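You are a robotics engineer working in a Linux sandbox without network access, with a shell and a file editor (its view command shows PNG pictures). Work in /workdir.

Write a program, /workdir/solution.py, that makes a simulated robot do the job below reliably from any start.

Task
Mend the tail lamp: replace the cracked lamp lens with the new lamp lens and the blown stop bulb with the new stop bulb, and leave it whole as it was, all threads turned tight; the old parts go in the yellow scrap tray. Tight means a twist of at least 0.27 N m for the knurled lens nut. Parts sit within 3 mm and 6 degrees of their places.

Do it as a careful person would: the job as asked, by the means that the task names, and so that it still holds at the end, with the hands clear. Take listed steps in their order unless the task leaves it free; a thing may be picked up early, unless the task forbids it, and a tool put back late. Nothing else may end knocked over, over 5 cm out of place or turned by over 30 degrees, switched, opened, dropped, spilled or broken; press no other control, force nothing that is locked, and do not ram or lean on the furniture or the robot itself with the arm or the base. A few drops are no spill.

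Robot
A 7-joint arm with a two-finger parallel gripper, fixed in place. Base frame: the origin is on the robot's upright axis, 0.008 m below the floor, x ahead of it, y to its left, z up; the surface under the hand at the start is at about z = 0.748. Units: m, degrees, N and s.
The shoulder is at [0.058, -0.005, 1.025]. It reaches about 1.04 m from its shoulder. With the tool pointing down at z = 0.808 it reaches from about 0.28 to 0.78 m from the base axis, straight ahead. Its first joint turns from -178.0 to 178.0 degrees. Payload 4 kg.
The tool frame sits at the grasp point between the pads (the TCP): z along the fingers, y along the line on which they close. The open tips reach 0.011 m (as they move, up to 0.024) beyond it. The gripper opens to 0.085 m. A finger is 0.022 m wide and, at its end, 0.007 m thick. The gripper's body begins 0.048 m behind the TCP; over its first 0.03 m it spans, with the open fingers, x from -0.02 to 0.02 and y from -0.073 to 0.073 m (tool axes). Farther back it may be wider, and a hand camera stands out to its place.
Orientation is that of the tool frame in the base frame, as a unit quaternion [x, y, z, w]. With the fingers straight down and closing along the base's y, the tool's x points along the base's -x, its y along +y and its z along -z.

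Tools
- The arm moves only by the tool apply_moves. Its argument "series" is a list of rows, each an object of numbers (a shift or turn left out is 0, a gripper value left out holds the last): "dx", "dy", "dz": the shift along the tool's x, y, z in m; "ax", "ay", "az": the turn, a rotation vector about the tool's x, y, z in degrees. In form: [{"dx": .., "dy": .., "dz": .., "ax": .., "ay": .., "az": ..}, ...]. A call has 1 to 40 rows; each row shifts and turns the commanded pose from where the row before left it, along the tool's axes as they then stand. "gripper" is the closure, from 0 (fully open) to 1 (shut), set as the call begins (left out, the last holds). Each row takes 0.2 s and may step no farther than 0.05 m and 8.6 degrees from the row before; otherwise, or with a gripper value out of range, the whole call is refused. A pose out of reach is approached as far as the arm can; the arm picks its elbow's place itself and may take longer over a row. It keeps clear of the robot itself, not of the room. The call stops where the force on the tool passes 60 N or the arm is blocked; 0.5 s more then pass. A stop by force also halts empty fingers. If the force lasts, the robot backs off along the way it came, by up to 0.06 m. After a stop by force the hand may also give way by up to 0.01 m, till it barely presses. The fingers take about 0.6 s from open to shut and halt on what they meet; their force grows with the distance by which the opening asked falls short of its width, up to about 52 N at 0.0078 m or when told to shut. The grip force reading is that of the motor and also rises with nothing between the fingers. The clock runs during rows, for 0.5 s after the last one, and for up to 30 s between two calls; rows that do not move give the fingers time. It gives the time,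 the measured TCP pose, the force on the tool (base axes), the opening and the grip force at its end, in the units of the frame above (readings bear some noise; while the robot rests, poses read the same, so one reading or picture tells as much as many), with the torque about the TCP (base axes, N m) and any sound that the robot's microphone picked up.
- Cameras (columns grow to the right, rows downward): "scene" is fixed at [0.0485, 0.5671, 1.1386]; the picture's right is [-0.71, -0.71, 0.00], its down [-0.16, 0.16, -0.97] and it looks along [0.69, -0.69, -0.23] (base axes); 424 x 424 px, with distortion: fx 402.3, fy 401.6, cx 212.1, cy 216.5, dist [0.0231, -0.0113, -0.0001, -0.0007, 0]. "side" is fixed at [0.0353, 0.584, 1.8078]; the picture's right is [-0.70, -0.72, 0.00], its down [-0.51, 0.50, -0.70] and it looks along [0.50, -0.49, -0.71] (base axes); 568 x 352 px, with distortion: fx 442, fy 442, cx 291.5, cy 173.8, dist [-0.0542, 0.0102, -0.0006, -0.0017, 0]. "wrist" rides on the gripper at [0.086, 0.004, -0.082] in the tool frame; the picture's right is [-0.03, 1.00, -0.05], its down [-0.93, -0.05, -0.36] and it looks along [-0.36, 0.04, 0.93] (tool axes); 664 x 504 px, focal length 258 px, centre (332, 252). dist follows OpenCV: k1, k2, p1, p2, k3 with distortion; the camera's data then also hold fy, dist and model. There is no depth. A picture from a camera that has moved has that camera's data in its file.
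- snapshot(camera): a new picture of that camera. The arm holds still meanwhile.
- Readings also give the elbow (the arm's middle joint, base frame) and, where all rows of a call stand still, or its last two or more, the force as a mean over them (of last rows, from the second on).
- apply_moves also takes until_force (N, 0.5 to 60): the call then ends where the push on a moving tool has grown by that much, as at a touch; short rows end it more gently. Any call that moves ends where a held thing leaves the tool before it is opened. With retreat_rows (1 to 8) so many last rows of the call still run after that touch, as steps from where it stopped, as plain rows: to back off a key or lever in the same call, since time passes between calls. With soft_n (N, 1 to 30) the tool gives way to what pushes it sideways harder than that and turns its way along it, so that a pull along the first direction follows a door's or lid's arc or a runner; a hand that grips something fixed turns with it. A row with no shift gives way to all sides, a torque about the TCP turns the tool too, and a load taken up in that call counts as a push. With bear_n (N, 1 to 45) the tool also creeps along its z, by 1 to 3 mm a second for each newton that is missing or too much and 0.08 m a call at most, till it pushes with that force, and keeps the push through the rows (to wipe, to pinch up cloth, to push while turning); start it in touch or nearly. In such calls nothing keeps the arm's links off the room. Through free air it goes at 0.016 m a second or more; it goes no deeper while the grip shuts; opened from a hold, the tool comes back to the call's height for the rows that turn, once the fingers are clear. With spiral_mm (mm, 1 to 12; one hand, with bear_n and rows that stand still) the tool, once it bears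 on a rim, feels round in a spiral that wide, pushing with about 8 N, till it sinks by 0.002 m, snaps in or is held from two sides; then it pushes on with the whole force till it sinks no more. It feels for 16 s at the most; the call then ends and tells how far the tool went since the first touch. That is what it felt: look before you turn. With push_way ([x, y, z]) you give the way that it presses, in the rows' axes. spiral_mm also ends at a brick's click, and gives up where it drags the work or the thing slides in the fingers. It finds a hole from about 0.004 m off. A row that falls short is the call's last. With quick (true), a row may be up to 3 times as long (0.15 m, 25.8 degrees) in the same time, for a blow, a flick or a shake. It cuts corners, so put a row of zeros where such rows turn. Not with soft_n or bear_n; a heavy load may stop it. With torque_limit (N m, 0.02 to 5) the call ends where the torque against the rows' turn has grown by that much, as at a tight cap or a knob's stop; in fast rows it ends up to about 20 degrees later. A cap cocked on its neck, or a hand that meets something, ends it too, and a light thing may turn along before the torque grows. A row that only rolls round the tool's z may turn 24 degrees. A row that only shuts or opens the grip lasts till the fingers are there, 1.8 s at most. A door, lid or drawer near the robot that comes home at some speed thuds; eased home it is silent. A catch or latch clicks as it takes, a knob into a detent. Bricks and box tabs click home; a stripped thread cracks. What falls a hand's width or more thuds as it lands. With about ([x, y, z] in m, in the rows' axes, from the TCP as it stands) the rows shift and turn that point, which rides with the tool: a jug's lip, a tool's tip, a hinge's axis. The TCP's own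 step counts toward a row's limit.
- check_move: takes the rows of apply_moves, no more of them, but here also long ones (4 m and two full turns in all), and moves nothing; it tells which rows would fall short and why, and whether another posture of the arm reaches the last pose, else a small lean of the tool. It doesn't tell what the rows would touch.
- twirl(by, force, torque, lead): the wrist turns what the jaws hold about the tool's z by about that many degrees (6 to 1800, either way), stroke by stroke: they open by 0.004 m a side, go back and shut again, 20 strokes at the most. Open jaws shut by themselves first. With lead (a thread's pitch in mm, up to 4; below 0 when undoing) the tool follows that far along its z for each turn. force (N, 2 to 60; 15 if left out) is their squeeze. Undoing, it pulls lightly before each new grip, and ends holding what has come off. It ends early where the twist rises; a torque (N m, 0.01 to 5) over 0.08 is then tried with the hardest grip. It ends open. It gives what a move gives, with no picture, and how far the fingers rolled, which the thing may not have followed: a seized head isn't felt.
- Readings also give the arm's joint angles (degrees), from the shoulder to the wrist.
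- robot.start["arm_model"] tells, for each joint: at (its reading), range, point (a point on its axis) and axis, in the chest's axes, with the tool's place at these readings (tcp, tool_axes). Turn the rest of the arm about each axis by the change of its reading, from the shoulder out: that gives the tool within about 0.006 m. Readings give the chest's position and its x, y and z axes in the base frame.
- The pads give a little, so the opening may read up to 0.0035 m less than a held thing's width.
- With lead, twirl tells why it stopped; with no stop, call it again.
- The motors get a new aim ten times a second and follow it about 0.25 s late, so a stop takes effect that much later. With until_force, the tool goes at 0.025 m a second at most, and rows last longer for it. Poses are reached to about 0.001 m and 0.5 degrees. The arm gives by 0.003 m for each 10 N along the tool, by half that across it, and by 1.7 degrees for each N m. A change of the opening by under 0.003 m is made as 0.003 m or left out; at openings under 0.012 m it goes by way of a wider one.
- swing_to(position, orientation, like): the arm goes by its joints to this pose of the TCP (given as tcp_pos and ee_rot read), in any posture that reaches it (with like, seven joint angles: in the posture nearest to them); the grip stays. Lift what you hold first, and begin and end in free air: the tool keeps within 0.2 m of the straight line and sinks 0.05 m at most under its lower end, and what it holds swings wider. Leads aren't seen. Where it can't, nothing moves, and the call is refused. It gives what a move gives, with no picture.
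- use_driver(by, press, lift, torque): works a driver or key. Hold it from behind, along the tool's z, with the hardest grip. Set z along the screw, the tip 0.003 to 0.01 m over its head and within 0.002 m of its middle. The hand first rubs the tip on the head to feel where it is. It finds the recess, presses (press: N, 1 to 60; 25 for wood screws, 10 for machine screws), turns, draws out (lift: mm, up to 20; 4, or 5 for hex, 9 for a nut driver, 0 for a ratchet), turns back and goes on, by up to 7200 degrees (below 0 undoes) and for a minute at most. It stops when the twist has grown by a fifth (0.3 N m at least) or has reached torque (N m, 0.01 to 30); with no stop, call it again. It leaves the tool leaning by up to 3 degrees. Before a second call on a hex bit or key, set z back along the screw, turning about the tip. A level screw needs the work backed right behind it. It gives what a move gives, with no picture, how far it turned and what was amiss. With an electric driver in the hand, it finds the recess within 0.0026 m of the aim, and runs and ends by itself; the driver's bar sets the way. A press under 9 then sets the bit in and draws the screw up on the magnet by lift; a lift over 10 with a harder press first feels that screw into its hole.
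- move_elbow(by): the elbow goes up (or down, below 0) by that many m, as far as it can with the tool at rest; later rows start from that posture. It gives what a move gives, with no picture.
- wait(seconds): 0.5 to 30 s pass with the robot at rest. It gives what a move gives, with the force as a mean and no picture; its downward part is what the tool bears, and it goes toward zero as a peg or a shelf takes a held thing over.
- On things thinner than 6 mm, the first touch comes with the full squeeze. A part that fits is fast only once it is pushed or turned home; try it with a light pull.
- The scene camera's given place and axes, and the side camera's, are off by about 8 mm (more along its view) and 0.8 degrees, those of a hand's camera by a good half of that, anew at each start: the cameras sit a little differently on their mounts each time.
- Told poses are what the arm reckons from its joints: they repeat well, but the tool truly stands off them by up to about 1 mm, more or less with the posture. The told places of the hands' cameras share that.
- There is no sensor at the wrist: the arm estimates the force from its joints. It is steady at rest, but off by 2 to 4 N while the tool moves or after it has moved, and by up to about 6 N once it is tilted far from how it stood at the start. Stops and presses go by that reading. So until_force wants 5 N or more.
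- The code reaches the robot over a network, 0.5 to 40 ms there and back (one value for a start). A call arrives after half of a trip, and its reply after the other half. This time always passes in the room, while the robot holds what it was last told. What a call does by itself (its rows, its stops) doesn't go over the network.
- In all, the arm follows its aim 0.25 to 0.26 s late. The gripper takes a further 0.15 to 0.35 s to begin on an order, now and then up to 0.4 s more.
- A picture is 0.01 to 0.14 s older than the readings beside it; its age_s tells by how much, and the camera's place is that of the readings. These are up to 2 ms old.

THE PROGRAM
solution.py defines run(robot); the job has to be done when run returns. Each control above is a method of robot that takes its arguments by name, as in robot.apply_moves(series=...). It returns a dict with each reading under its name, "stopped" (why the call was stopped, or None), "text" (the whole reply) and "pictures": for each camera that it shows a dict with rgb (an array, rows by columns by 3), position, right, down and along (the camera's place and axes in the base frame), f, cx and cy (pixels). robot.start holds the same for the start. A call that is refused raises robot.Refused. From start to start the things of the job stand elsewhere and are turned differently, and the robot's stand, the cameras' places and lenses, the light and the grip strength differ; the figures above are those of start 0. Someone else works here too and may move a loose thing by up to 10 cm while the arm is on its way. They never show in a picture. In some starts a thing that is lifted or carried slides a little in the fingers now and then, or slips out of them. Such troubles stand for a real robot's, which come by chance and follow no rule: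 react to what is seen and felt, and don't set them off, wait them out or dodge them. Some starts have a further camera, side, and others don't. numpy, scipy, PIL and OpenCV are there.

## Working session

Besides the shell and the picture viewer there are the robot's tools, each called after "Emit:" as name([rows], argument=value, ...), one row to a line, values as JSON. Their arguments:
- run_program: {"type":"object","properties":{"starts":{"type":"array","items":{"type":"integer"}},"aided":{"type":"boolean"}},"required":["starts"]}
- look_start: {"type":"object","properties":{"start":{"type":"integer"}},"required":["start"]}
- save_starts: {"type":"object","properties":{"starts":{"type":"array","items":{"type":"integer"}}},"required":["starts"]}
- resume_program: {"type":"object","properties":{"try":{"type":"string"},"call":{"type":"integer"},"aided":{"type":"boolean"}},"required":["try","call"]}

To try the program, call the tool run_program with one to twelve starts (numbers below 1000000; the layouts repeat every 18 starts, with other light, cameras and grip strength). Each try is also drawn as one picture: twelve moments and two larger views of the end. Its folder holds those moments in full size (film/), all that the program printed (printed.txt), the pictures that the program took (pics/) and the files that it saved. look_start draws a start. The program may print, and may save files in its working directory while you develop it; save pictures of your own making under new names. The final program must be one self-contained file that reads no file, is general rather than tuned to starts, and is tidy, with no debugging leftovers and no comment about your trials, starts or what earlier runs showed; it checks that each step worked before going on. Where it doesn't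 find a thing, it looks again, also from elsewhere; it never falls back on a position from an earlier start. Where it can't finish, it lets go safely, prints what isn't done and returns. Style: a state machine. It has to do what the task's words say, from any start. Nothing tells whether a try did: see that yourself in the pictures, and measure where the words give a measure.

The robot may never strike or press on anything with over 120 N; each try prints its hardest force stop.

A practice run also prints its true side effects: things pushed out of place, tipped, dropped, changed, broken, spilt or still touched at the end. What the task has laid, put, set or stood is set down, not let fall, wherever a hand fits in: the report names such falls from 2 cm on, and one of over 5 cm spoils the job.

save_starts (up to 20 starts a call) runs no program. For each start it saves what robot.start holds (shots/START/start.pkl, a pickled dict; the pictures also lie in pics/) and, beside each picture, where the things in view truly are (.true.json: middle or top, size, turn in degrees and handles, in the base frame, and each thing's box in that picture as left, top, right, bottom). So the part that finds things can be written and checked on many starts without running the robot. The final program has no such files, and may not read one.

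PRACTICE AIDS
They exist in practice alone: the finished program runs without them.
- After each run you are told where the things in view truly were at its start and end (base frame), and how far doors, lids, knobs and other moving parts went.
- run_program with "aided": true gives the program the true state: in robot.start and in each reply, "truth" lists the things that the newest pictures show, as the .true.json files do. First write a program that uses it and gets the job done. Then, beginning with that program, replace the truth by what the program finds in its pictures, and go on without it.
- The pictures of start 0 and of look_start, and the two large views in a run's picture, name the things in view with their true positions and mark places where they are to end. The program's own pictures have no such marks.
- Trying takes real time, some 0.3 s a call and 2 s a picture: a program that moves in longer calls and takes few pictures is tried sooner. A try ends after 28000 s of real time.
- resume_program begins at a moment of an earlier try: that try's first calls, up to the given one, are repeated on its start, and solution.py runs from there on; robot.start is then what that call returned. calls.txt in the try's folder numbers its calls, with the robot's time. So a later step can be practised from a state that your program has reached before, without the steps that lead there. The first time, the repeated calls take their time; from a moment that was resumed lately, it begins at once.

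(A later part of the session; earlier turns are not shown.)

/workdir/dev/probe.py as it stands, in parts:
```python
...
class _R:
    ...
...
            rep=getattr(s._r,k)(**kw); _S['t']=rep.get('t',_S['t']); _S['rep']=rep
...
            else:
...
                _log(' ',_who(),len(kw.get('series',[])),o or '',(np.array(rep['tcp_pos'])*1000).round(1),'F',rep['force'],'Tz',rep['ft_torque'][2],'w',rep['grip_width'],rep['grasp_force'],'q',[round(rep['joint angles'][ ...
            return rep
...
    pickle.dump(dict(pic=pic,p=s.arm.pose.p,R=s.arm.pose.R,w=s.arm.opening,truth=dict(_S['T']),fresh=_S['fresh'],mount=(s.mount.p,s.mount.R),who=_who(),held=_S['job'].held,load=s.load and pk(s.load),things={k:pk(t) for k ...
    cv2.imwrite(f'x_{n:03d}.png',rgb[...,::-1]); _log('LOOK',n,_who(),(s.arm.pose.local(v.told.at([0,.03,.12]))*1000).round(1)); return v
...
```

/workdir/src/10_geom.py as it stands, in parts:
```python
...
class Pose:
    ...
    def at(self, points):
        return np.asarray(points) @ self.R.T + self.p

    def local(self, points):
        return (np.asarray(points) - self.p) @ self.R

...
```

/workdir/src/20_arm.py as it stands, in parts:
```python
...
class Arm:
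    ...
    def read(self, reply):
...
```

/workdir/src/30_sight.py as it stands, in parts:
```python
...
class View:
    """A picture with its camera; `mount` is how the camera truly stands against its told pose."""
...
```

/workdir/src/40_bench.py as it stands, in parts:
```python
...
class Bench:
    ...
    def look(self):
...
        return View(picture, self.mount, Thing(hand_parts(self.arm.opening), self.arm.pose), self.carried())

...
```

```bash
        idle, pushes = arm.force[2], 0
        while "snap" not in arm.sounds and arm.force[2] - idle < 44 and pushes < 16:
            arm.move(arm.pose.shifted(-0.003 * Z))
            pushes += 1
        arm.rise(0.003 * pushes - 0.001, 0.005)
        self.release()
        if "snap" not in arm.sounds:
            raise Setback("the bulb has not snapped home")
        return self.fetch_lens

    def fetch_lens(self):
        bench = self.bench
        bench.things[NEW_BULB] = self.bulb_from_above()[0]
        lens = bench.locate(NEW_LENS)

        def onward(grasp):
            return grasp._replace(demerit=grasp.demerit + 3 * bench.cost(self.lens_seat * lens.pose.inverse() * grasp.tool, grasp.opening, [NEW_LENS]))

        self.pick(NEW_LENS, self.best_grasp(NEW_LENS, map(onward, lens_grasps(lens))))
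        return self.seat_lens

    def seat_lens(self):
        if not self.feel_in(self.offer(self.lens_seat, STUD_TOP - LENS_SEAT), 0.003):
            self.arm.rise(0.06)
            raise Setback("the lens does not go down on its gasket")
        self.release(self.lens_seat)
        return self.fetch_nut

    def fetch_nut(self):
        nut = self.bench.locate(LENS_NUT)
        self.pick(LENS_NUT, self.best_grasp(LENS_NUT, nut_grasps(nut)))
        return self.start_nut

    def start_nut(self):
        arm, bench = self.arm, self.bench
        bench.load = bench.load.put(Pose(bench.load.pose.p, turn(180 * X)))
        goal = Pose(self.lamp_point(LENS_TOP), self.at_nut(STROKE / 2, 0).R @ bench.load.pose.R)
        if not self.feel_in(self.offer(goal, STUD_TOP - LENS_TOP), 0.0075):
            arm.rise(0.03)
            raise Setback("the nut does not find the stud")
        arm.take(2 * NUT_RADIUS * bench.size, hard=True)
        arm.rise(-0.002)
        arm.roll(STROKE, PITCH * STROKE / 360, 12, torque_limit=0.3)
        arm.rise(0.002)
        if self.nut_is_free():
            arm.rise(0.02)
            raise Setback("the thread has not taken")
        return self.tighten_nut

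    def tighten_nut(self):
        arm = self.arm
        for _ in range(14):
            self.regrip_nut(STROKE / 2)
            if arm.roll(STROKE, PITCH * STROKE / 360, 16, torque_limit=0.3):
                break
        self.regrip_nut(40)
        arm.rest(3)
        idle, twists = arm.twist, []
        for _ in range(12):
            arm.roll(4)
            twists.append(arm.twist - idle)
            if max(twists) > 0.55:
                break
        self.release()
        print("twists", np.round(twists, 2))
        return self.inspect

    def inspect(self):
        self.bench.travel(self.bench.overview(self.bench.ahead - 8))
        self.bench.look()


def run(robot):
    Job(robot).run()
E
sed -i 's/^NUT_RADIUS, NUT_RIM, NUT_HEIGHT = .*/&\nNUT_DEPTH = 0.027  # of its underside beyond the TCP, when held/' src/15_shapes.py
cat > dev/probe.py <<'E'


# ---- dev probe
import pickle,sys,time,traceback
np.set_printoptions(precision=4, suppress=True, linewidth=220)
_L=open('log.txt','w'); _S=dict(t=0,T={},n=0,calls=0,fresh=set())
def _log(*a): print(f"{_S['t']:6.1f} #{_S['calls']}",*a,file=_L,flush=True)
def _who(): return '<'.join(f.name for f in traceback.extract_stack()[::-1][2:9] if f.name not in('send','move','_w','run','_run','go','<genexpr>','_call','_fit','_look'))[:44]
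class _R:
    def __init__(s,r): s._r=r; s.start=r.start; s.Refused=r.Refused
    def __getattr__(s,k):
        def _call(**kw):
            _S['calls']+=1
            rep=getattr(s._r,k)(**kw); _S['t']=rep['t']; _S['rep']=rep
            if k=='snapshot':
                _S['fresh']={t['name'] for t in rep.get('truth') or []}
                for t in rep.get('truth') or []: _S['T'][t['name']]=t
            else:
                o={a:(round(b,3) if isinstance(b,float) else b) for a,b in kw.items() if a in('gripper','until_force','bear_n','torque_limit','by')}
                _log(' ',_who(),len(kw.get('series',[])),o or '',(np.array(rep['tcp_pos'])*1000).round(1),'F',rep['force'],'Tz',rep['ft_torque'][2],'w',rep['grip_width'],rep['grasp_force'],'q',[round(rep['joint angles'][j]) for j in (2,5,6)],rep['stopped'] or '',*[l for l in rep['text'].splitlines() if l.startswith('heard')])
            return rep
        return _call
_NAMES={OLD_LENS:'cracked lamp lens',NEW_LENS:'new lamp lens',OLD_BULB:'blown stop bulb',NEW_BULB:'new stop bulb',LENS_NUT:'knurled lens nut',SCRAP_TRAY:'yellow scrap tray'}
def _err(name,thing,frame=None):
    t=_S['T'].get(_NAMES.get(name))
    if not t or 'centre' not in t or _NAMES[name] not in _S['fresh']: return f'sup {getattr(thing,"support",-1):.2f}'
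    e=(thing.centre()-t['centre'])*1000
    return f"err {(e if frame is None else e@frame).round(1)} tilt {angle_between(thing.pose.z,Z):.1f}/{t['tilt']} sup {getattr(thing,'support',-1):.2f}"
_look0=Bench.look
def _look(s):
    v=_look0(s); n=_S['n']=_S['n']+1; pic=dict(_S['rep']['pictures']['wrist']); rgb=pic.pop('rgb')
    pk=lambda t:(t.pose.p,t.pose.R,t.size)
    pickle.dump(dict(pic=pic,p=s.arm.pose.p,R=s.arm.pose.R,w=s.arm.opening,truth=dict(_S['T']),fresh=_S['fresh'],mount=(s.mount.p,s.mount.R),who=_who(),held=_S['job'].held,load=s.load and pk(s.load),things={k:pk(t) for k,t in s.things.items()},table=s.table,size=s.size),open(f'x_{n:03d}.pkl','wb'))
    cv2.imwrite(f'x_{n:03d}.png',rgb[...,::-1]); _log('LOOK',n,_who()); return v
Bench.look=_look
_fit0=fit
def _fit(thing,views,*a,**k):
    r=_fit0(thing,views,*a,**k); w=_who()
    if not w.startswith('find_things'): _log('FIT',w,'moved',((r[0].centre()-thing.centre())*1000).round(1),turn_vector(r[0].pose.R@thing.pose.R.T).round(1),f'sup {r[0].support:.2f}')
    return r
fit=_fit
def _wrap(cls,name,after):
    f=getattr(cls,name)
    def _w(s,*a,**k):
        r=f(s,*a,**k); after(s,r,*a); return r
    _w.__name__=name; setattr(cls,name,_w)
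_wrap(Bench,'candidates',lambda s,r,name,*a:_log('CAND',name,[_err(name,t) for t in r[:3]]))
def _ml(s,r,*a):
    t=_S['T'].get('knurled lens nut')
    _log('LAMP',t and ((s.lamp.at(Z*(LENS_TOP+NUT_HEIGHT/2))-t['centre'])*1000).round(1),round(s.size,3),round(s.table,4),(s.mount.p*1000).round(1),turn_vector(s.mount.R).round(2))
_wrap(Bench,'measure_lamp',_ml)
_ch=Handler.check_hold
def _w(s,*a,**k):
    b=_err(s.held,s.bench.carried(),s.arm.pose.R); r=_ch(s,*a,**k); _log('HOLD',s.held,'before',b,'after',_err(s.held,s.bench.carried(),s.arm.pose.R),(s.bench.load.pose.p*1000).round(1)); return r
Handler.check_hold=_w
_wrap(Handler,'best_grasp',lambda s,g,name,*a:_log('GRASP',name,f'cost {s.grasp_cost(name,g):.1f} demerit {g.demerit:.1f} lean {norm(s.arm.lean_needed(g.tool)):.1f} bench {s.bench.cost(g.tool,g.opening,[name]):.1f}',g.opening,s.arm.posture(g.tool).round()))
def _state(name):
    f=getattr(Job,name)
    def _w(s,*a,**k):
        if not a and sys._getframe(1).f_code.co_name=='run': _log('STATE',name,f'cpu {time.process_time():.0f}')
        try: return f(s,*a,**k)
        except Exception as e:
            _log('EXC',name,repr(e)); raise
    _w.__name__=name; setattr(Job,name,_w)
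for _n,_f in list(vars(Job).items()):
    if callable(_f) and _n not in('run','__init__'): _state(_n)
def run(robot):
    for t in robot.start.get('truth') or []: _S['T'][t['name']]=t
    _S['job']=Job(_R(robot)); _S['job'].run(); _log('END')
E
cat > dev/build.sh <<'E'
#!/bin/sh
# build.sh [dev]: solution.py from src, with the probe if asked
cd /workdir; cat src/*.py > solution.py; [ "$1" = dev ] && cat dev/probe.py >> solution.py; python -c "import ast;ast.parse(open('solution.py').read())"; wc -l solution.py
E
chmod +x dev/build.sh; dev/build.sh dev
python - <<'E'
s=open('/workdir/dev/v.py').read()
s=s.replace("View(d['pic'],Thing(hand_parts(d['w']),tool) if 'hand_parts' in globals() else None,mount)","View(d['pic'],mount,Thing(hand_parts(d['w']),tool)); v.d=d")
s=s.replace("View(d,Thing(hand_parts(d['w']),tool) if 'hand_parts' in globals() else None,mount)","View(d,mount,Thing(hand_parts(d['w']),tool))")
open('/workdir/dev/v.py','w').write(s)
E
cd /tmp && python -c "
exec(open('/workdir/dev/v.py').read()); print(len(hand_skin(.04)))"; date
```

```text
1342 solution.py
1038
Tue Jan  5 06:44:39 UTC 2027
```

Emit:
run_program(starts=[0,6], aided=true)

```text
start 0: the program crashed; ended at 9 s after 4 calls; force stops 0; side effects: none; picture: runs/017_start0/film.png
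truly, at the start (base frame, m): new lamp lens middle [0.73, 0.198, 0.773], turned 142.0 degrees; new stop bulb middle [0.535, -0.002, 0.759], turned -139.0 degrees; knurled lens nut middle [0.713, -0.003, 0.84], turned -76.0 degrees; cracked lamp lens middle [0.713, -0.003, 0.806], turned -76.0 degrees; yellow scrap tray top [0.796, -0.263, 0.753], turned -80.0 degrees; bulb holder block middle [0.62, 0.277, 0.772], turned -122.0 degrees
truly, at the end (base frame, m): new lamp lens middle [0.73, 0.198, 0.773], turned 142.0 degrees; new stop bulb middle [0.535, -0.002, 0.759], turned -139.0 degrees; knurled lens nut middle [0.713, -0.003, 0.84], turned -76.0 degrees; cracked lamp lens middle [0.713, -0.003, 0.806], turned -76.0 degrees; yellow scrap tray top [0.796, -0.263, 0.753], turned -80.0 degrees; yellow scrap tray middle [0.796, -0.263, 0.764], turned -80.0 degrees
Traceback (most recent call last):
  File "solution.py", line 1342, in run
    _S['job']=Job(_R(robot)); _S['job'].run(); _log('END')
                              ~~~~~~~~~~~~~^^
  File "solution.py", line 1008, in run
    state = state()
  File "solution.py", line 1334, in _w
    try: return f(s,*a,**k)
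                ~^^^^^^^^^^
  File "solution.py", line 1022, in find_lamp
    found = find_things(LAMP, bench.survey(attempt), centre, 0.5, 1.0, [0.01, 0.01, 0.01, 0, 0, 8])
                              ~~~~~~~~~~~~^^^^^^^^^
  File "solution.py", line 720, in survey
    self.overviews.append(self.look())
                          ~~~~~~~~~^^
  File "solution.py", line 1304, in _look
    v=_look0(s); n=_S['n']=_S['n']+1; pic=dict(_S['rep']['pictures']['wrist']); rgb=pic.pop('rgb')
  File "solution.py", line 690, in look
    reply = self.robot.snapshot(camera="wrist")
  File "solution.py", line 1287, in _call
    rep=getattr(s._r,k)(**kw); _S['t']=rep['t']; _S['rep']=rep
                                       ~~~^^^^^
KeyError: 't'

start 6: the program crashed; ended at 8 s after 4 calls; force stops 0; side effects: none; picture: runs/017_start6/film.png
truly, at the start (base frame, m): new lamp lens middle [0.706, 0.336, 0.761], turned -63.0 degrees; new stop bulb middle [0.575, 0.289, 0.746], turned -29.0 degrees; knurled lens nut middle [0.674, 0.226, 0.83], turned -52.0 degrees; cracked lamp lens middle [0.674, 0.226, 0.795], turned -52.0 degrees; yellow scrap tray top [0.866, 0.021, 0.74], turned -47.0 degrees
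truly, at the end (base frame, m): new lamp lens middle [0.706, 0.336, 0.761], turned -63.0 degrees; new stop bulb middle [0.575, 0.289, 0.746], turned -29.0 degrees; knurled lens nut middle [0.674, 0.226, 0.83], turned -52.0 degrees; cracked lamp lens middle [0.674, 0.226, 0.795], turned -52.0 degrees; yellow scrap tray top [0.866, 0.021, 0.74], turned -47.0 degrees; yellow scrap tray middle [0.866, 0.021, 0.751], turned -47.0 degrees
Traceback (most recent call last):
  File "solution.py", line 1342, in run
    _S['job']=Job(_R(robot)); _S['job'].run(); _log('END')
                              ~~~~~~~~~~~~~^^
  File "solution.py", line 1008, in run
    state = state()
  File "solution.py", line 1334, in _w
    try: return f(s,*a,**k)
                ~^^^^^^^^^^
  File "solution.py", line 1022, in find_lamp
    found = find_things(LAMP, bench.survey(attempt), centre, 0.5, 1.0, [0.01, 0.01, 0.01, 0, 0, 8])
                              ~~~~~~~~~~~~^^^^^^^^^
  File "solution.py", line 720, in survey
    self.overviews.append(self.look())
                          ~~~~~~~~~^^
  File "solution.py", line 1304, in _look
    v=_look0(s); n=_S['n']=_S['n']+1; pic=dict(_S['rep']['pictures']['wrist']); rgb=pic.pop('rgb')
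  File "solution.py", line 690, in look
    reply = self.robot.snapshot(camera="wrist")
  File "solution.py", line 1287, in _call
    rep=getattr(s._r,k)(**kw); _S['t']=rep['t']; _S['rep']=rep
                                       ~~~^^^^^
KeyError: 't'
```

```bash
cd /workdir && python - <<'E'
s=open('src/40_bench.py').read()
s=s.replace('''        reply = self.robot.snapshot(camera="wrist")
        self.arm.read(reply)
        return View(reply["pictures"]["wrist"], ''','''        picture = self.robot.snapshot(camera="wrist")["pictures"]["wrist"]
        return View(picture, ''')
open('src/40_bench.py','w').write(s)
s=open('dev/probe.py').read()
s=s.replace("_S['t']=rep['t']","_S['t']=rep.get('t',_S['t'])")
s=s.replace("_log('LOOK',n,_who())","_log('LOOK',n,_who(),(s.arm.pose.local(v.told.at([0,.03,.12]))*1000).round(1))")
open('dev/probe.py','w').write(s)
E
dev/build.sh dev
```

```text
1341 solution.py
```

Emit:
run_program(starts=[0,6], aided=true)

```text
start 0: the program ran to its end; ended at 670 s after 461 calls; force stops 0; side effects: none; picture: runs/018_start0/film.png
truly, at the start (base frame, m): new lamp lens middle [0.73, 0.198, 0.773], turned 142.0 degrees; new stop bulb middle [0.535, -0.002, 0.759], turned -139.0 degrees; knurled lens nut middle [0.713, -0.003, 0.84], turned -76.0 degrees; cracked lamp lens middle [0.713, -0.003, 0.806], turned -76.0 degrees; yellow scrap tray top [0.796, -0.263, 0.753], turned -80.0 degrees; bulb holder block middle [0.62, 0.277, 0.772], turned -122.0 degrees
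truly, at the end (base frame, m): new lamp lens middle [0.714, -0.003, 0.806], turned -76.0 degrees; new stop bulb middle [0.705, 0.03, 0.806], turned 66.0 degrees; knurled lens nut middle [0.713, -0.003, 0.843], turned 116.0 degrees; cracked lamp lens middle [0.796, -0.25, 0.778], turned 130.0 degrees; blown stop bulb middle [0.765, -0.306, 0.772], turned 54.0 degrees; yellow scrap tray middle [0.796, -0.263, 0.764], turned -80.0 degrees
fetch_nut: the lens nut is nowhere to be seen
twists [ 0.04  0.01  0.06  0.07  0.1   0.08  0.1   0.05 -0.04  0.03 -0.01 -0.16]

start 6: the program ran to its end; ended at 576 s after 367 calls; force stops 0; side effects: none; picture: runs/018_start6/film.png
truly, at the start (base frame, m): new lamp lens middle [0.706, 0.336, 0.761], turned -63.0 degrees; new stop bulb middle [0.575, 0.289, 0.746], turned -29.0 degrees; knurled lens nut middle [0.674, 0.226, 0.83], turned -52.0 degrees; cracked lamp lens middle [0.674, 0.226, 0.795], turned -52.0 degrees; yellow scrap tray top [0.866, 0.021, 0.74], turned -47.0 degrees
truly, at the end (base frame, m): new lamp lens middle [0.706, 0.336, 0.761], turned -63.0 degrees; new stop bulb middle [0.653, 0.254, 0.795], turned -67.0 degrees; amber flasher bulb middle [0.696, 0.198, 0.795], turned -52.0 degrees; knurled lens nut middle [0.543, 0.145, 0.745], turned 149.0 degrees; cracked lamp lens middle [0.853, 0.03, 0.766], turned 163.0 degrees; blown stop bulb middle [0.849, -0.023, 0.759], turned -99.0 degrees; yellow scrap tray top [0.866, 0.021, 0.74], turned -47.0 degrees; leaflet middle [0.851, 0.444, 0.879], turned -50.0 degrees; bulb holder block middle [0.463, 0.411, 0.742], turned -101.0 degrees; yellow scrap tray middle [0.866, 0.021, 0.751], turned -47.0 degrees
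fetch_lens: the new lens is nowhere to be seen
fetch_lens: the new lens is nowhere to be seen
```

```bash
cd /workdir; grep -v '#[0-9]*   ' runs/018_start0/log.txt | cut -c1-200 | head -90
```

```text
   0.0 #0 STATE find_lamp cpu 0
   9.3 #4 LOOK 1 survey<find_lamp<<module><_run_code [14.8  8.3 17.1]
  10.8 #6 LOOK 2 survey<find_lamp<<module><_run_code [14.5  7.7 16.8]
  12.4 #8 LOOK 3 survey<find_lamp<<module><_run_code [14.8  8.1 17. ]
  17.8 #10 LOOK 4 look_at<measure_lamp<find_lamp [14.5  8.  16.7]
  21.4 #13 LOOK 5 look_at<measure_lamp<find_lamp [14.5  8.2 17.4]
  24.4 #15 LOOK 6 look_at<measure_lamp<find_lamp [14.9  8.  17.1]
  24.4 #15 FIT measure_lamp<find_lamp moved [-3.2 -1.7 -1.6] [ 0.   0.  -0.9] sup 0.60
  24.4 #15 FIT measure_lamp<find_lamp moved [-5.9 -1.8  9.2] [ 0.   0.  -0.5] sup 0.73
  24.4 #15 FIT measure_lamp<find_lamp moved [-5.9 -1.8 -5.8] [ 0.   0.  -0.5] sup 0.73
  27.4 #18 LOOK 7 look_at<measure_lamp<find_lamp [14.6  7.8 17. ]
  30.9 #20 LOOK 8 look_at<measure_lamp<find_lamp [14.7  8.3 17. ]
  36.4 #23 LOOK 9 look_at<measure_lamp<find_lamp [14.6  8.1 17. ]
  36.4 #23 FIT measure_lamp<find_lamp<<module> moved [-0.2  0.   0.6] [ 0.   0.  -0.1] sup 0.78
  36.4 #23 LAMP [0.3 0.2 0.1] 0.988 0.7478 [ 1.4  1.8 -2.5] [-0.39 -0.28  0.27]
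  36.4 #23 FIT find_trays<find_things<candidates<find_lamp moved [ 2.8 -2.6 -1.5] [ 0.  0. -0.] sup 0.67
  36.4 #23 CAND scrap tray ['err [ 2.8 -1.7 -2.2] tilt 0.0/0 sup 0.67']
  36.4 #23 CAND new lens ['err [0.4 0.6 1.2] tilt 0.0/0 sup 0.82', 'err [0.4 0.5 1.2] tilt 0.0/0 sup 0.82', 'err [0.4 0.5 1.2] tilt 0.0/0 sup 0.82']
  36.4 #23 CAND new bulb ['err [ 0.6  1.1 -0.5] tilt 81.0/81 sup 0.54']
  36.4 #23 STATE unscrew_nut cpu 7
 174.0 #104 STATE park_nut cpu 8
 180.3 #108 LOOK 10 put_aside<park_nut<<module><_run_code [14.5  8.2 17. ]
 180.3 #108 FIT check_hold<put_aside<park_nut moved [ 0.6 -0.2 -1.5] [-0.1 -0.5  0. ] sup 0.67
 180.3 #108 HOLD lens nut before err [-0.1 -0.5 -4.1] tilt 0.4/1 sup -1.00 after err [ 0.6 -0.4 -2.5] tilt 0.2/1 sup -1.00 [ 1.2  0.1 28.8]
 186.5 #112 STATE lift_old_lens cpu 8
 208.0 #128 STATE scrap_part cpu 9
 214.6 #132 LOOK 11 scrap_part<<module><_run_code<_run_module_as [14.8  8.1 17.1]
 214.6 #132 FIT check_hold<scrap_part<<module> moved [-0.1 -0.5  0.5] [-0.5  0.8 -0.2] sup 0.70
 214.6 #132 HOLD cracked lens before err [-0.4 -0.1  0.3] tilt 3.5/4 sup -1.00 after err [ 0.1  0.2 -0.1] tilt 3.0/4 sup -1.00 [-6.5  0.7 44.4]
 214.6 #132 FIT scrap_part<<module><_run_code<_run_module_as moved [-3.6  1.6 -1.9] [0.  0.  0.1] sup 0.64
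 220.7 #136 STATE pull_old_bulb cpu 9
 225.3 #139 LOOK 12 look_at<pull_old_bulb<<module><_run_code [14.5  7.8 17.2]
 239.7 #149 STATE scrap_part cpu 9
 248.7 #153 LOOK 13 scrap_part<<module><_run_code<_run_module_as [15.   7.8 16.6]
 248.7 #153 FIT check_hold<scrap_part<<module> moved [0.4 0.  0.4] [-0.  -0.3  0. ] sup 0.71
 248.7 #153 HOLD blown bulb before err [-0.4  0.5  0.5] tilt 11.2/11 sup -1.00 after err [-0.6  0.2  0.1] tilt 11.5/11 sup -1.00 [ 0.4 -0.3 10.2]
 248.7 #153 FIT scrap_part<<module><_run_code<_run_module_as moved [-0.   3.  -0.7] [0. 0. 0.] sup 0.62
 255.1 #157 STATE fetch_bulb cpu 10
 258.9 #160 LOOK 14 look_at<look_closely<locate<fetch_bulb [14.8  7.8 16.9]
 263.5 #163 LOOK 15 look_at<look_closely<locate<fetch_bulb [14.3  7.9 17.1]
 263.5 #163 CAND new bulb ['err [ 0.4  0.6 -1.1] tilt 81.0/81 sup 0.64']
 263.5 #163 GRASP new bulb cost 0.8 demerit 0.0 lean 0.0 bench 0.0 0.038 [  30.   57.    0.   97.   55.   62. -152.]
 270.4 #167 LOOK 16 pick<fetch_bulb<<module><_run_code [14.5  7.9 16.9]
 270.4 #167 FIT pick<fetch_bulb<<module><_run_code moved [-0.1  0.3 -0.2] [ 0.   0.  -0.4] sup 0.71
 282.3 #179 LOOK 17 pick<fetch_bulb<<module><_run_code [14.7  7.8 17.1]
 282.3 #179 FIT check_hold<pick<fetch_bulb moved [ 0.4 -0.2  0. ] [-2.1 -1.8 -0.2] sup 0.70
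 282.3 #179 HOLD new bulb before err [-1.8  0.5 -0.1] tilt 81.0/81 sup -1.00 after err [-1.6  0.2  0.1] tilt 83.4/81 sup -1.00 [-4.7 -0.3 16.8]
 282.3 #179 STATE insert_bulb cpu 10
 289.7 #183 LOOK 18 offer<insert_bulb<<module> [14.5  7.9 17. ]
 289.7 #183 FIT check_hold<offer<insert_bulb moved [0.1 0.4 0.1] [-2.4  0.3 -0. ] sup 0.65
 289.7 #183 HOLD new bulb before err [-0.8 -0.7 -0.1] tilt 0.3/3 sup -1.00 after err [-0.5 -0.7 -0.4] tilt 2.5/3 sup -1.00 [-4.1 -0.3 16.4]
 289.7 #183 FIT offer<insert_bulb<<module> moved [ 0.2 -0.   0.3] [0. 0. 0.] sup 0.55
 296.0 #189 STATE press_bulb cpu 11
 317.0 #209 STATE fetch_lens cpu 11
 319.2 #212 LOOK 19 look_at<look_closely<locate<fetch_lens [14.5  8.  16.8]
 322.9 #214 LOOK 20 look_at<look_closely<locate<fetch_lens [14.7  8.  17. ]
 322.9 #214 CAND new lens ['err [-0.5  0.2 -0.7] tilt 0.0/0 sup 0.83', 'err [-0.5  0.2 -0.7] tilt 0.0/0 sup 0.83', 'err [-11.8   8.8  -0.9] tilt 90.0/0 sup 0.60']
 322.9 #214 GRASP new lens cost 0.3 demerit 0.0 lean 0.0 bench 0.0 0.068 [ 16.  69.   0.  35.  -0.  76. -54.]
 329.3 #218 LOOK 21 pick<fetch_lens<<module><_run_code [14.6  8.3 17.1]
 329.3 #218 FIT pick<fetch_lens<<module><_run_code moved [-0.3  0.3  0.7] [ 0.   0.  -0.1] sup 0.81
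 339.2 #228 LOOK 22 pick<fetch_lens<<module><_run_code [14.8  8.4 17. ]
 339.2 #228 FIT check_hold<pick<fetch_lens moved [ 0.2 -0.6  0.9] [-0.1  0.2 -0.1] sup 0.80
 339.2 #228 HOLD new lens before err [-0.4 -0.2 -0. ] tilt 0.0/0 sup -1.00 after err [ 0.1  0.2 -1. ] tilt 0.2/0 sup -1.00 [ 0.4  0.5 45. ]
 339.2 #228 STATE seat_lens cpu 13
 347.8 #233 LOOK 23 offer<seat_lens<<module> [14.5  7.9 16.7]
 347.8 #233 FIT check_hold<offer<seat_lens moved [-0.3 -0.9 -2.4] [-0.  -0.1  0.1] sup 0.77
 347.8 #233 HOLD new lens before err [ 0.4  0.2 -3.1] tilt 0.4/0 sup -1.00 after err [-0.4 -0.3 -0.7] tilt 0.4/0 sup -1.00 [-0.4  0.  47.4]
 347.8 #233 FIT offer<seat_lens<<module> moved [ 0.2 -0.4  0.2] [0. 0. 0.] sup 0.82
 359.3 #240 STATE fetch_nut cpu 13
 362.4 #243 LOOK 24 look_at<look_closely<locate<fetch_nut [14.4  8.3 16.5]
 367.0 #246 LOOK 25 look_at<look_closely<locate<fetch_nut [14.5  8.1 17.1]
 367.0 #246 CAND lens nut ['err [ 0.5 -2.3  0.5] tilt 0.0/0 sup 0.33', 'err [  9.1 -15.4   0.4] tilt 0.0/0 sup 0.10']
 368.1 #248 LOOK 26 look_at<look_closely<locate<fetch_nut [14.7  7.8 17. ]
 372.0 #250 LOOK 27 look_at<look_closely<locate<fetch_nut [14.7  8.  17.1]
 372.0 #250 CAND lens nut ['err [ 1.  -2.4  0.5] tilt 0.0/0 sup 0.33']
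 374.6 #252 LOOK 28 survey<locate<fetch_nut<<module> [14.8  8.2 16.8]
 376.2 #254 LOOK 29 survey<locate<fetch_nut<<module> [14.6  7.9 17.1]
 377.8 #256 LOOK 30 survey<locate<fetch_nut<<module> [15.   8.3 17.1]
 377.8 #256 CAND lens nut ['err [-0.2 -2.3  0.3] tilt 0.0/0 sup 0.52', 'err [496.5 518.6   0.6] tilt 0.0/0 sup 0.35', 'err [-298.1  267.2    0.6] tilt 0.0/0 sup 0.29']
 381.9 #258 LOOK 31 look_at<look_closely<locate<fetch_nut [14.8  7.9 17. ]
 385.7 #260 LOOK 32 look_at<look_closely<locate<fetch_nut [14.8  8.  16.8]
 385.7 #260 CAND lens nut ['err [ 1.6 -1.9  0.4] tilt 0.0/0 sup 0.34']
 386.7 #262 LOOK 33 look_at<look_closely<locate<fetch_nut [14.4  8.3 16.6]
 390.3 #264 LOOK 34 look_at<look_closely<locate<fetch_nut [14.9  8.1 17.1]
 390.3 #264 CAND lens nut ['err [-0.3 -2.6  0.4] tilt 0.0/0 sup 0.31']
 394.5 #266 LOOK 35 look_at<look_closely<locate<fetch_nut [14.9  8.1 17.2]
 398.4 #268 LOOK 36 look_at<look_closely<locate<fetch_nut [14.5  8.  16.8]
 398.4 #268 CAND lens nut ['err [418.2 585.    0.5] tilt 0.0/0 sup 0.18', 'err [473.6 359.    0.5] tilt 0.0/0 sup 0.18', 'err [394.2 563.9   0.5] tilt 0.0/0 sup 0.16']
 401.1 #270 LOOK 37 look_at<look_closely<locate<fetch_nut [14.4  8.4 16.8]
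 405.1 #272 LOOK 38 look_at<look_closely<locate<fetch_nut [15.   8.2 16.8]
```

```bash
cd /workdir && ls && wc -l src/*.py dev/*.py && cat dev/build.sh && cat src/10_geom.py src/15_shapes.py
```

```text
data
dev
dump.py
pics
runs
shots
solution.py
src
start0
   95 src/10_geom.py
  146 src/15_shapes.py
  151 src/20_arm.py
  180 src/30_sight.py
   79 src/35_find.py
  180 src/40_bench.py
  156 src/50_handle.py
  285 src/60_job.py
   31 dev/collect.py
   26 dev/e1.py
   28 dev/e10.py
   23 dev/e11.py
   17 dev/e2.py
   32 dev/e3.py
   15 dev/e4.py
   24 dev/e5.py
   18 dev/e6.py
   26 dev/e7.py
   16 dev/e8.py
   22 dev/e9.py
   14 dev/mont.py
   69 dev/probe.py
   14 dev/t1.py
   21 dev/t2.py
   19 dev/t3.py
   41 dev/v.py
   66 dev/xlib.py
 1794 total
#!/bin/sh
# build.sh [dev]: solution.py from src, with the probe if asked
cd /workdir; cat src/*.py > solution.py; [ "$1" = dev ] && cat dev/probe.py >> solution.py; python -c "import ast;ast.parse(open('solution.py').read())"; wc -l solution.py
"""Mend the tail lamp: new stop bulb, new lens, nut tight, old parts in the scrap tray.

Things are found by fitting their outlines to the edges in the hand camera's pictures. The fit of
the lamp, seen from several sides, also corrects the camera's mount and gives the table's height and
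the size of the parts. The job itself is a state machine (class Job); every state checks its result.
Units are metres, degrees and newtons.
"""
import itertools
from collections import Counter, namedtuple
from functools import cache, cached_property

import cv2
import numpy as np
from scipy import ndimage
from scipy.spatial import ConvexHull
from scipy.spatial.transform import Rotation

# ---------------------------------------------------------------------------------------- geometry

X, Y, Z = np.eye(3)


def norm(v):
    return np.linalg.norm(v, axis=-1)


def unit(v):
    return v / np.maximum(norm(v), 1e-12)[..., None]


def wrap(angle):
    return (angle + 180.0) % 360.0 - 180.0


def heading(angle):
    return np.array([np.cos(np.radians(angle)), np.sin(np.radians(angle)), 0.0])


def bearing(v):
    return np.degrees(np.arctan2(v[1], v[0]))


def angle_between(a, b):
    return np.degrees(np.arctan2(norm(np.cross(a, b)), a @ b))


def turn(vector):
    """The rotation matrix of a rotation vector."""
    return cv2.Rodrigues(np.radians(np.asarray(vector, float)))[0]


def turn_vector(matrix):
    return Rotation.from_matrix(matrix).as_rotvec(degrees=True)


def swing(a, b):
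    """The shortest rotation vector that takes direction a to direction b."""
    return unit(np.cross(a, b)) * angle_between(a, b)


class Pose:
    """A place p and axes R (as columns)."""

    def __init__(self, p=(0, 0, 0), R=np.eye(3)):
        self.p, self.R = np.array(p, float), np.array(R, float)
        self.x, self.y, self.z = self.R.T

    def __mul__(self, other):
        return Pose(self.at(other.p), self.R @ other.R)

    def inverse(self):
        return Pose(-self.p @ self.R, self.R.T)

    def at(self, points):
        return np.asarray(points) @ self.R.T + self.p

    def local(self, points):
        return (np.asarray(points) - self.p) @ self.R

    def shifted(self, by):
        return Pose(self.p + by, self.R)

    def at_height(self, z):
        return Pose([*self.p[:2], z], self.R)

    def turned(self, vector, about=None):
        about = self.p if about is None else about
        return Pose(about + turn(vector) @ (self.p - about), turn(vector) @ self.R)


def pointing_down(way, pitch=0.0, roll=0.0):
    """Tool axes with the camera looking along the bearing `way`; pitch tips the fingers that way."""
    return turn(way * Z) @ np.diag([-1.0, 1.0, -1.0]) @ turn(-pitch * Y) @ turn(roll * X)


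# ------------------------------------------------------------------------------------------ shapes


class Part:
    """A convex body or a flat figure, spanned by points. Only bodies hide things or are in the way."""

    def __init__(self, *points):
        self.points = np.vstack(points)
        self.solid = np.linalg.matrix_rank(self.points - self.points[0], 1e-6) == 3
        if self.solid:
            self.faces = np.unique(ConvexHull(self.points).equations.round(5), axis=0)

    def heights(self, points):
        return points @ self.faces[:, :3].T + self.faces[:, 3]

    def hides(self, points, eye, margin):
        near, far = self.heights(eye) - margin, self.heights(points) - margin
        cut = near / np.where(near == far, 1e-12, near - far)
        enter = np.where(near > 0, np.where(far < 0, cut, 2), 0).max(-1)
        leave = np.where((near <= 0) & (far > 0), cut, 1).min(-1)
        return enter < leave


class Thing:
    """Parts at a pose, stretched along their own axes by `size`."""

    def __init__(self, parts, pose, size=1.0):
        self.parts, self.pose, self.size = parts, pose, size * np.ones(3)
        self.bodies = [part for part in parts if part.solid]

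    def at(self, points):
        return self.pose.at(points * self.size)

    def local(self, points):
        return self.pose.local(points) / self.size

    def put(self, pose):
        return Thing(self.parts, pose, self.size)

    def points(self):
        return self.at(np.vstack([part.points for part in self.parts]))

    def centre(self):
        own = np.vstack([part.points for part in self.parts])
        return self.at((own.min(0) + own.max(0)) / 2)

    def distance(self, points):
        return np.min([part.heights(self.local(points)).max(-1) for part in self.bodies], axis=0)

    def hides(self, points, eye, margin, but=None):
        hidden = np.zeros(len(points), bool)
        for part in self.bodies:
            if part is not but:
                hidden |= part.hides(self.local(points), self.local(eye), margin)
        return hidden


def ring(radius, z, x=0.0, y=0.0):
    return np.array([[x, y, z] + radius * heading(a) for a in range(0, 360, 12)])


def oblong(length, width, corner, z, x=0.0, y=0.0):
    """A level rectangle with round corners."""
    inner = np.array([length / 2 - corner, width / 2 - corner, 0])
    return np.array([[x, y, z] + inner * np.sign(heading(quarter + 45)) + corner * heading(quarter + a)
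                     for quarter in range(0, 360, 90) for a in (range(0, 91, 15) if corner else [0])])


def slab(length, width, corner, low, high, x=0.0, y=0.0):
    return Part(oblong(length, width, corner, low, x, y), oblong(length, width, corner, high, x, y))


def ball(radius, z, x=0.0):
    return [ring(radius * heading(a)[0], z + radius * heading(a)[1], x) for a in range(-75, 91, 15)]


def drum(radius, low, high, x=0.0):
    return Part(ring(radius, low, x), ring(radius, high, x))


# A lens stands on its open rim, red half toward -x. So does the lamp, its origin on the table.
LENS_LENGTH, LENS_WIDTH, LENS_HEIGHT = 0.1272, 0.0519, 0.051
LENS_PLAN = (LENS_LENGTH, LENS_WIDTH, 0.013)
LENS_SEAT = 0.033
LENS_TOP = LENS_SEAT + LENS_HEIGHT
STUD_TOP = 0.093
SOCKET_X, SOCKET_TOP, GLOBE_SEAT = 0.0346, 0.049, 0.066
NUT_RADIUS, NUT_RIM, NUT_HEIGHT = 0.0118, 0.0156, 0.0187
NUT_DEPTH = 0.027  # of its underside beyond the TCP, when held
GLOBE_RADIUS, BULB_FOOT, BULB_SAG = 0.012, -0.027, 9.0
TRAY_LENGTH, TRAY_WIDTH, TRAY_HEIGHT, TRAY_FLOOR = 0.2, 0.163, 0.031, 0.0045


def lens_parts(z=0.0):
    seam = [[0, side * LENS_WIDTH / 2, z + LENS_HEIGHT] for side in (-1, 1)]
    return [slab(*LENS_PLAN, z, z + LENS_HEIGHT), Part(oblong(*LENS_PLAN, z + LENS_HEIGHT)), Part(seam)]


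def nut_parts(z=0.0):
    dome = ring(NUT_RADIUS, z + NUT_RIM), ring(0.005, z + NUT_HEIGHT)
    return [drum(NUT_RADIUS, z + 0.003, z + NUT_RIM), Part(*dome)]


LENS = lens_parts() + [Part(ring(0.0044, LENS_HEIGHT))]
NUT = nut_parts()
BULB = [Part(*ball(GLOBE_RADIUS, 0), ring(0.0075, -0.011)), drum(0.0073, -0.015, -0.011),
        drum(0.0095, -0.017, -0.015), Part(ring(0.006, BULB_FOOT), ring(0.0073, -0.025), ring(0.0073, -0.017))]
BOARD = [slab(0.191, 0.094, 0, 0, 0.016), slab(0.139, 0.0635, 0.016, 0.016, 0.030),
         Part(oblong(0.132, 0.056, 0.014, LENS_SEAT)),
         *(Part(ring(0.0042, 0.0193, x, y)) for x in (-0.0868, 0.0868) for y in (-0.0385, 0.0385))]
SHUT_LAMP = BOARD + lens_parts(LENS_SEAT) + nut_parts(LENS_TOP)
OPEN_LAMP = BOARD + [slab(0.117, 0.042, 0.008, LENS_SEAT, 0.038), drum(0.004, 0.038, 0.079), drum(0.003, 0.079, STUD_TOP),
                     drum(0.0095, 0.038, SOCKET_TOP, -SOCKET_X), drum(0.0095, 0.038, SOCKET_TOP + 0.002, SOCKET_X),
                     Part(*ball(GLOBE_RADIUS, GLOBE_SEAT, SOCKET_X))]
TRAY = [wall for side in (-0.5, 0.5) for wall in (
    slab(TRAY_LENGTH - 0.004, 0.004, 0, 0, TRAY_HEIGHT, y=side * (TRAY_WIDTH - 0.004)),
    slab(0.004, TRAY_WIDTH - 0.004, 0, 0, TRAY_HEIGHT, x=side * (TRAY_LENGTH - 0.004)))]


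def tip_reach(opening):
    """How far the finger tips stand beyond the TCP; they swing on 57.5 mm links."""
    return 0.011 - 0.044 + np.sqrt(0.0575 ** 2 - (opening / 2 - 0.0055) ** 2)


def hand_parts(opening):
    """Pads, fingers, links and wrist in the tool's frame."""
    y, z = opening / 2, tip_reach(opening)
    profiles = [(0.011, [(y, z), (y + 0.007, z), (y + 0.007, z - 0.04), (y, z - 0.04)]),
                (0.008, [(y + 0.007, z - 0.007), (y + 0.013, z - 0.01), (y + 0.013, z - 0.048), (y, z - 0.048)]),
                (0.0185, [(y + 0.001, z - 0.044), (y + 0.012, z - 0.044), (0.02, -0.08), (0.006, -0.075)]),
                (0.014, [(y + 0.01, z - 0.044), (y + 0.031, z - 0.046), (0.068, -0.068), (0.01, -0.09)])]
    return [drum(0.04, -0.3, -0.075)] + [Part([[x, side * y, z] for x in (-half, half) for y, z in profile])
                                         for half, profile in profiles for side in (-1, 1)]


@cache
def hand_skin(opening):
    """Points all over the hand and its camera."""
    camera = slab(0.065, 0.1, 0, -0.115, -0.068, x=0.07)
    wrist, *links = hand_parts(opening)
    points = np.vstack([np.linspace(a, b, 9) for part in (*links, camera) for a, b in itertools.combinations(part.points, 2)]
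                       + [ring(0.045, z) for z in np.arange(-0.3, -0.07, 0.025)])
    cells = np.where(points[:, 2:] > -0.02, 0.003, 0.012)
    return points[np.unique(np.rint(points / cells) * cells, axis=0, return_index=True)[1]]
```

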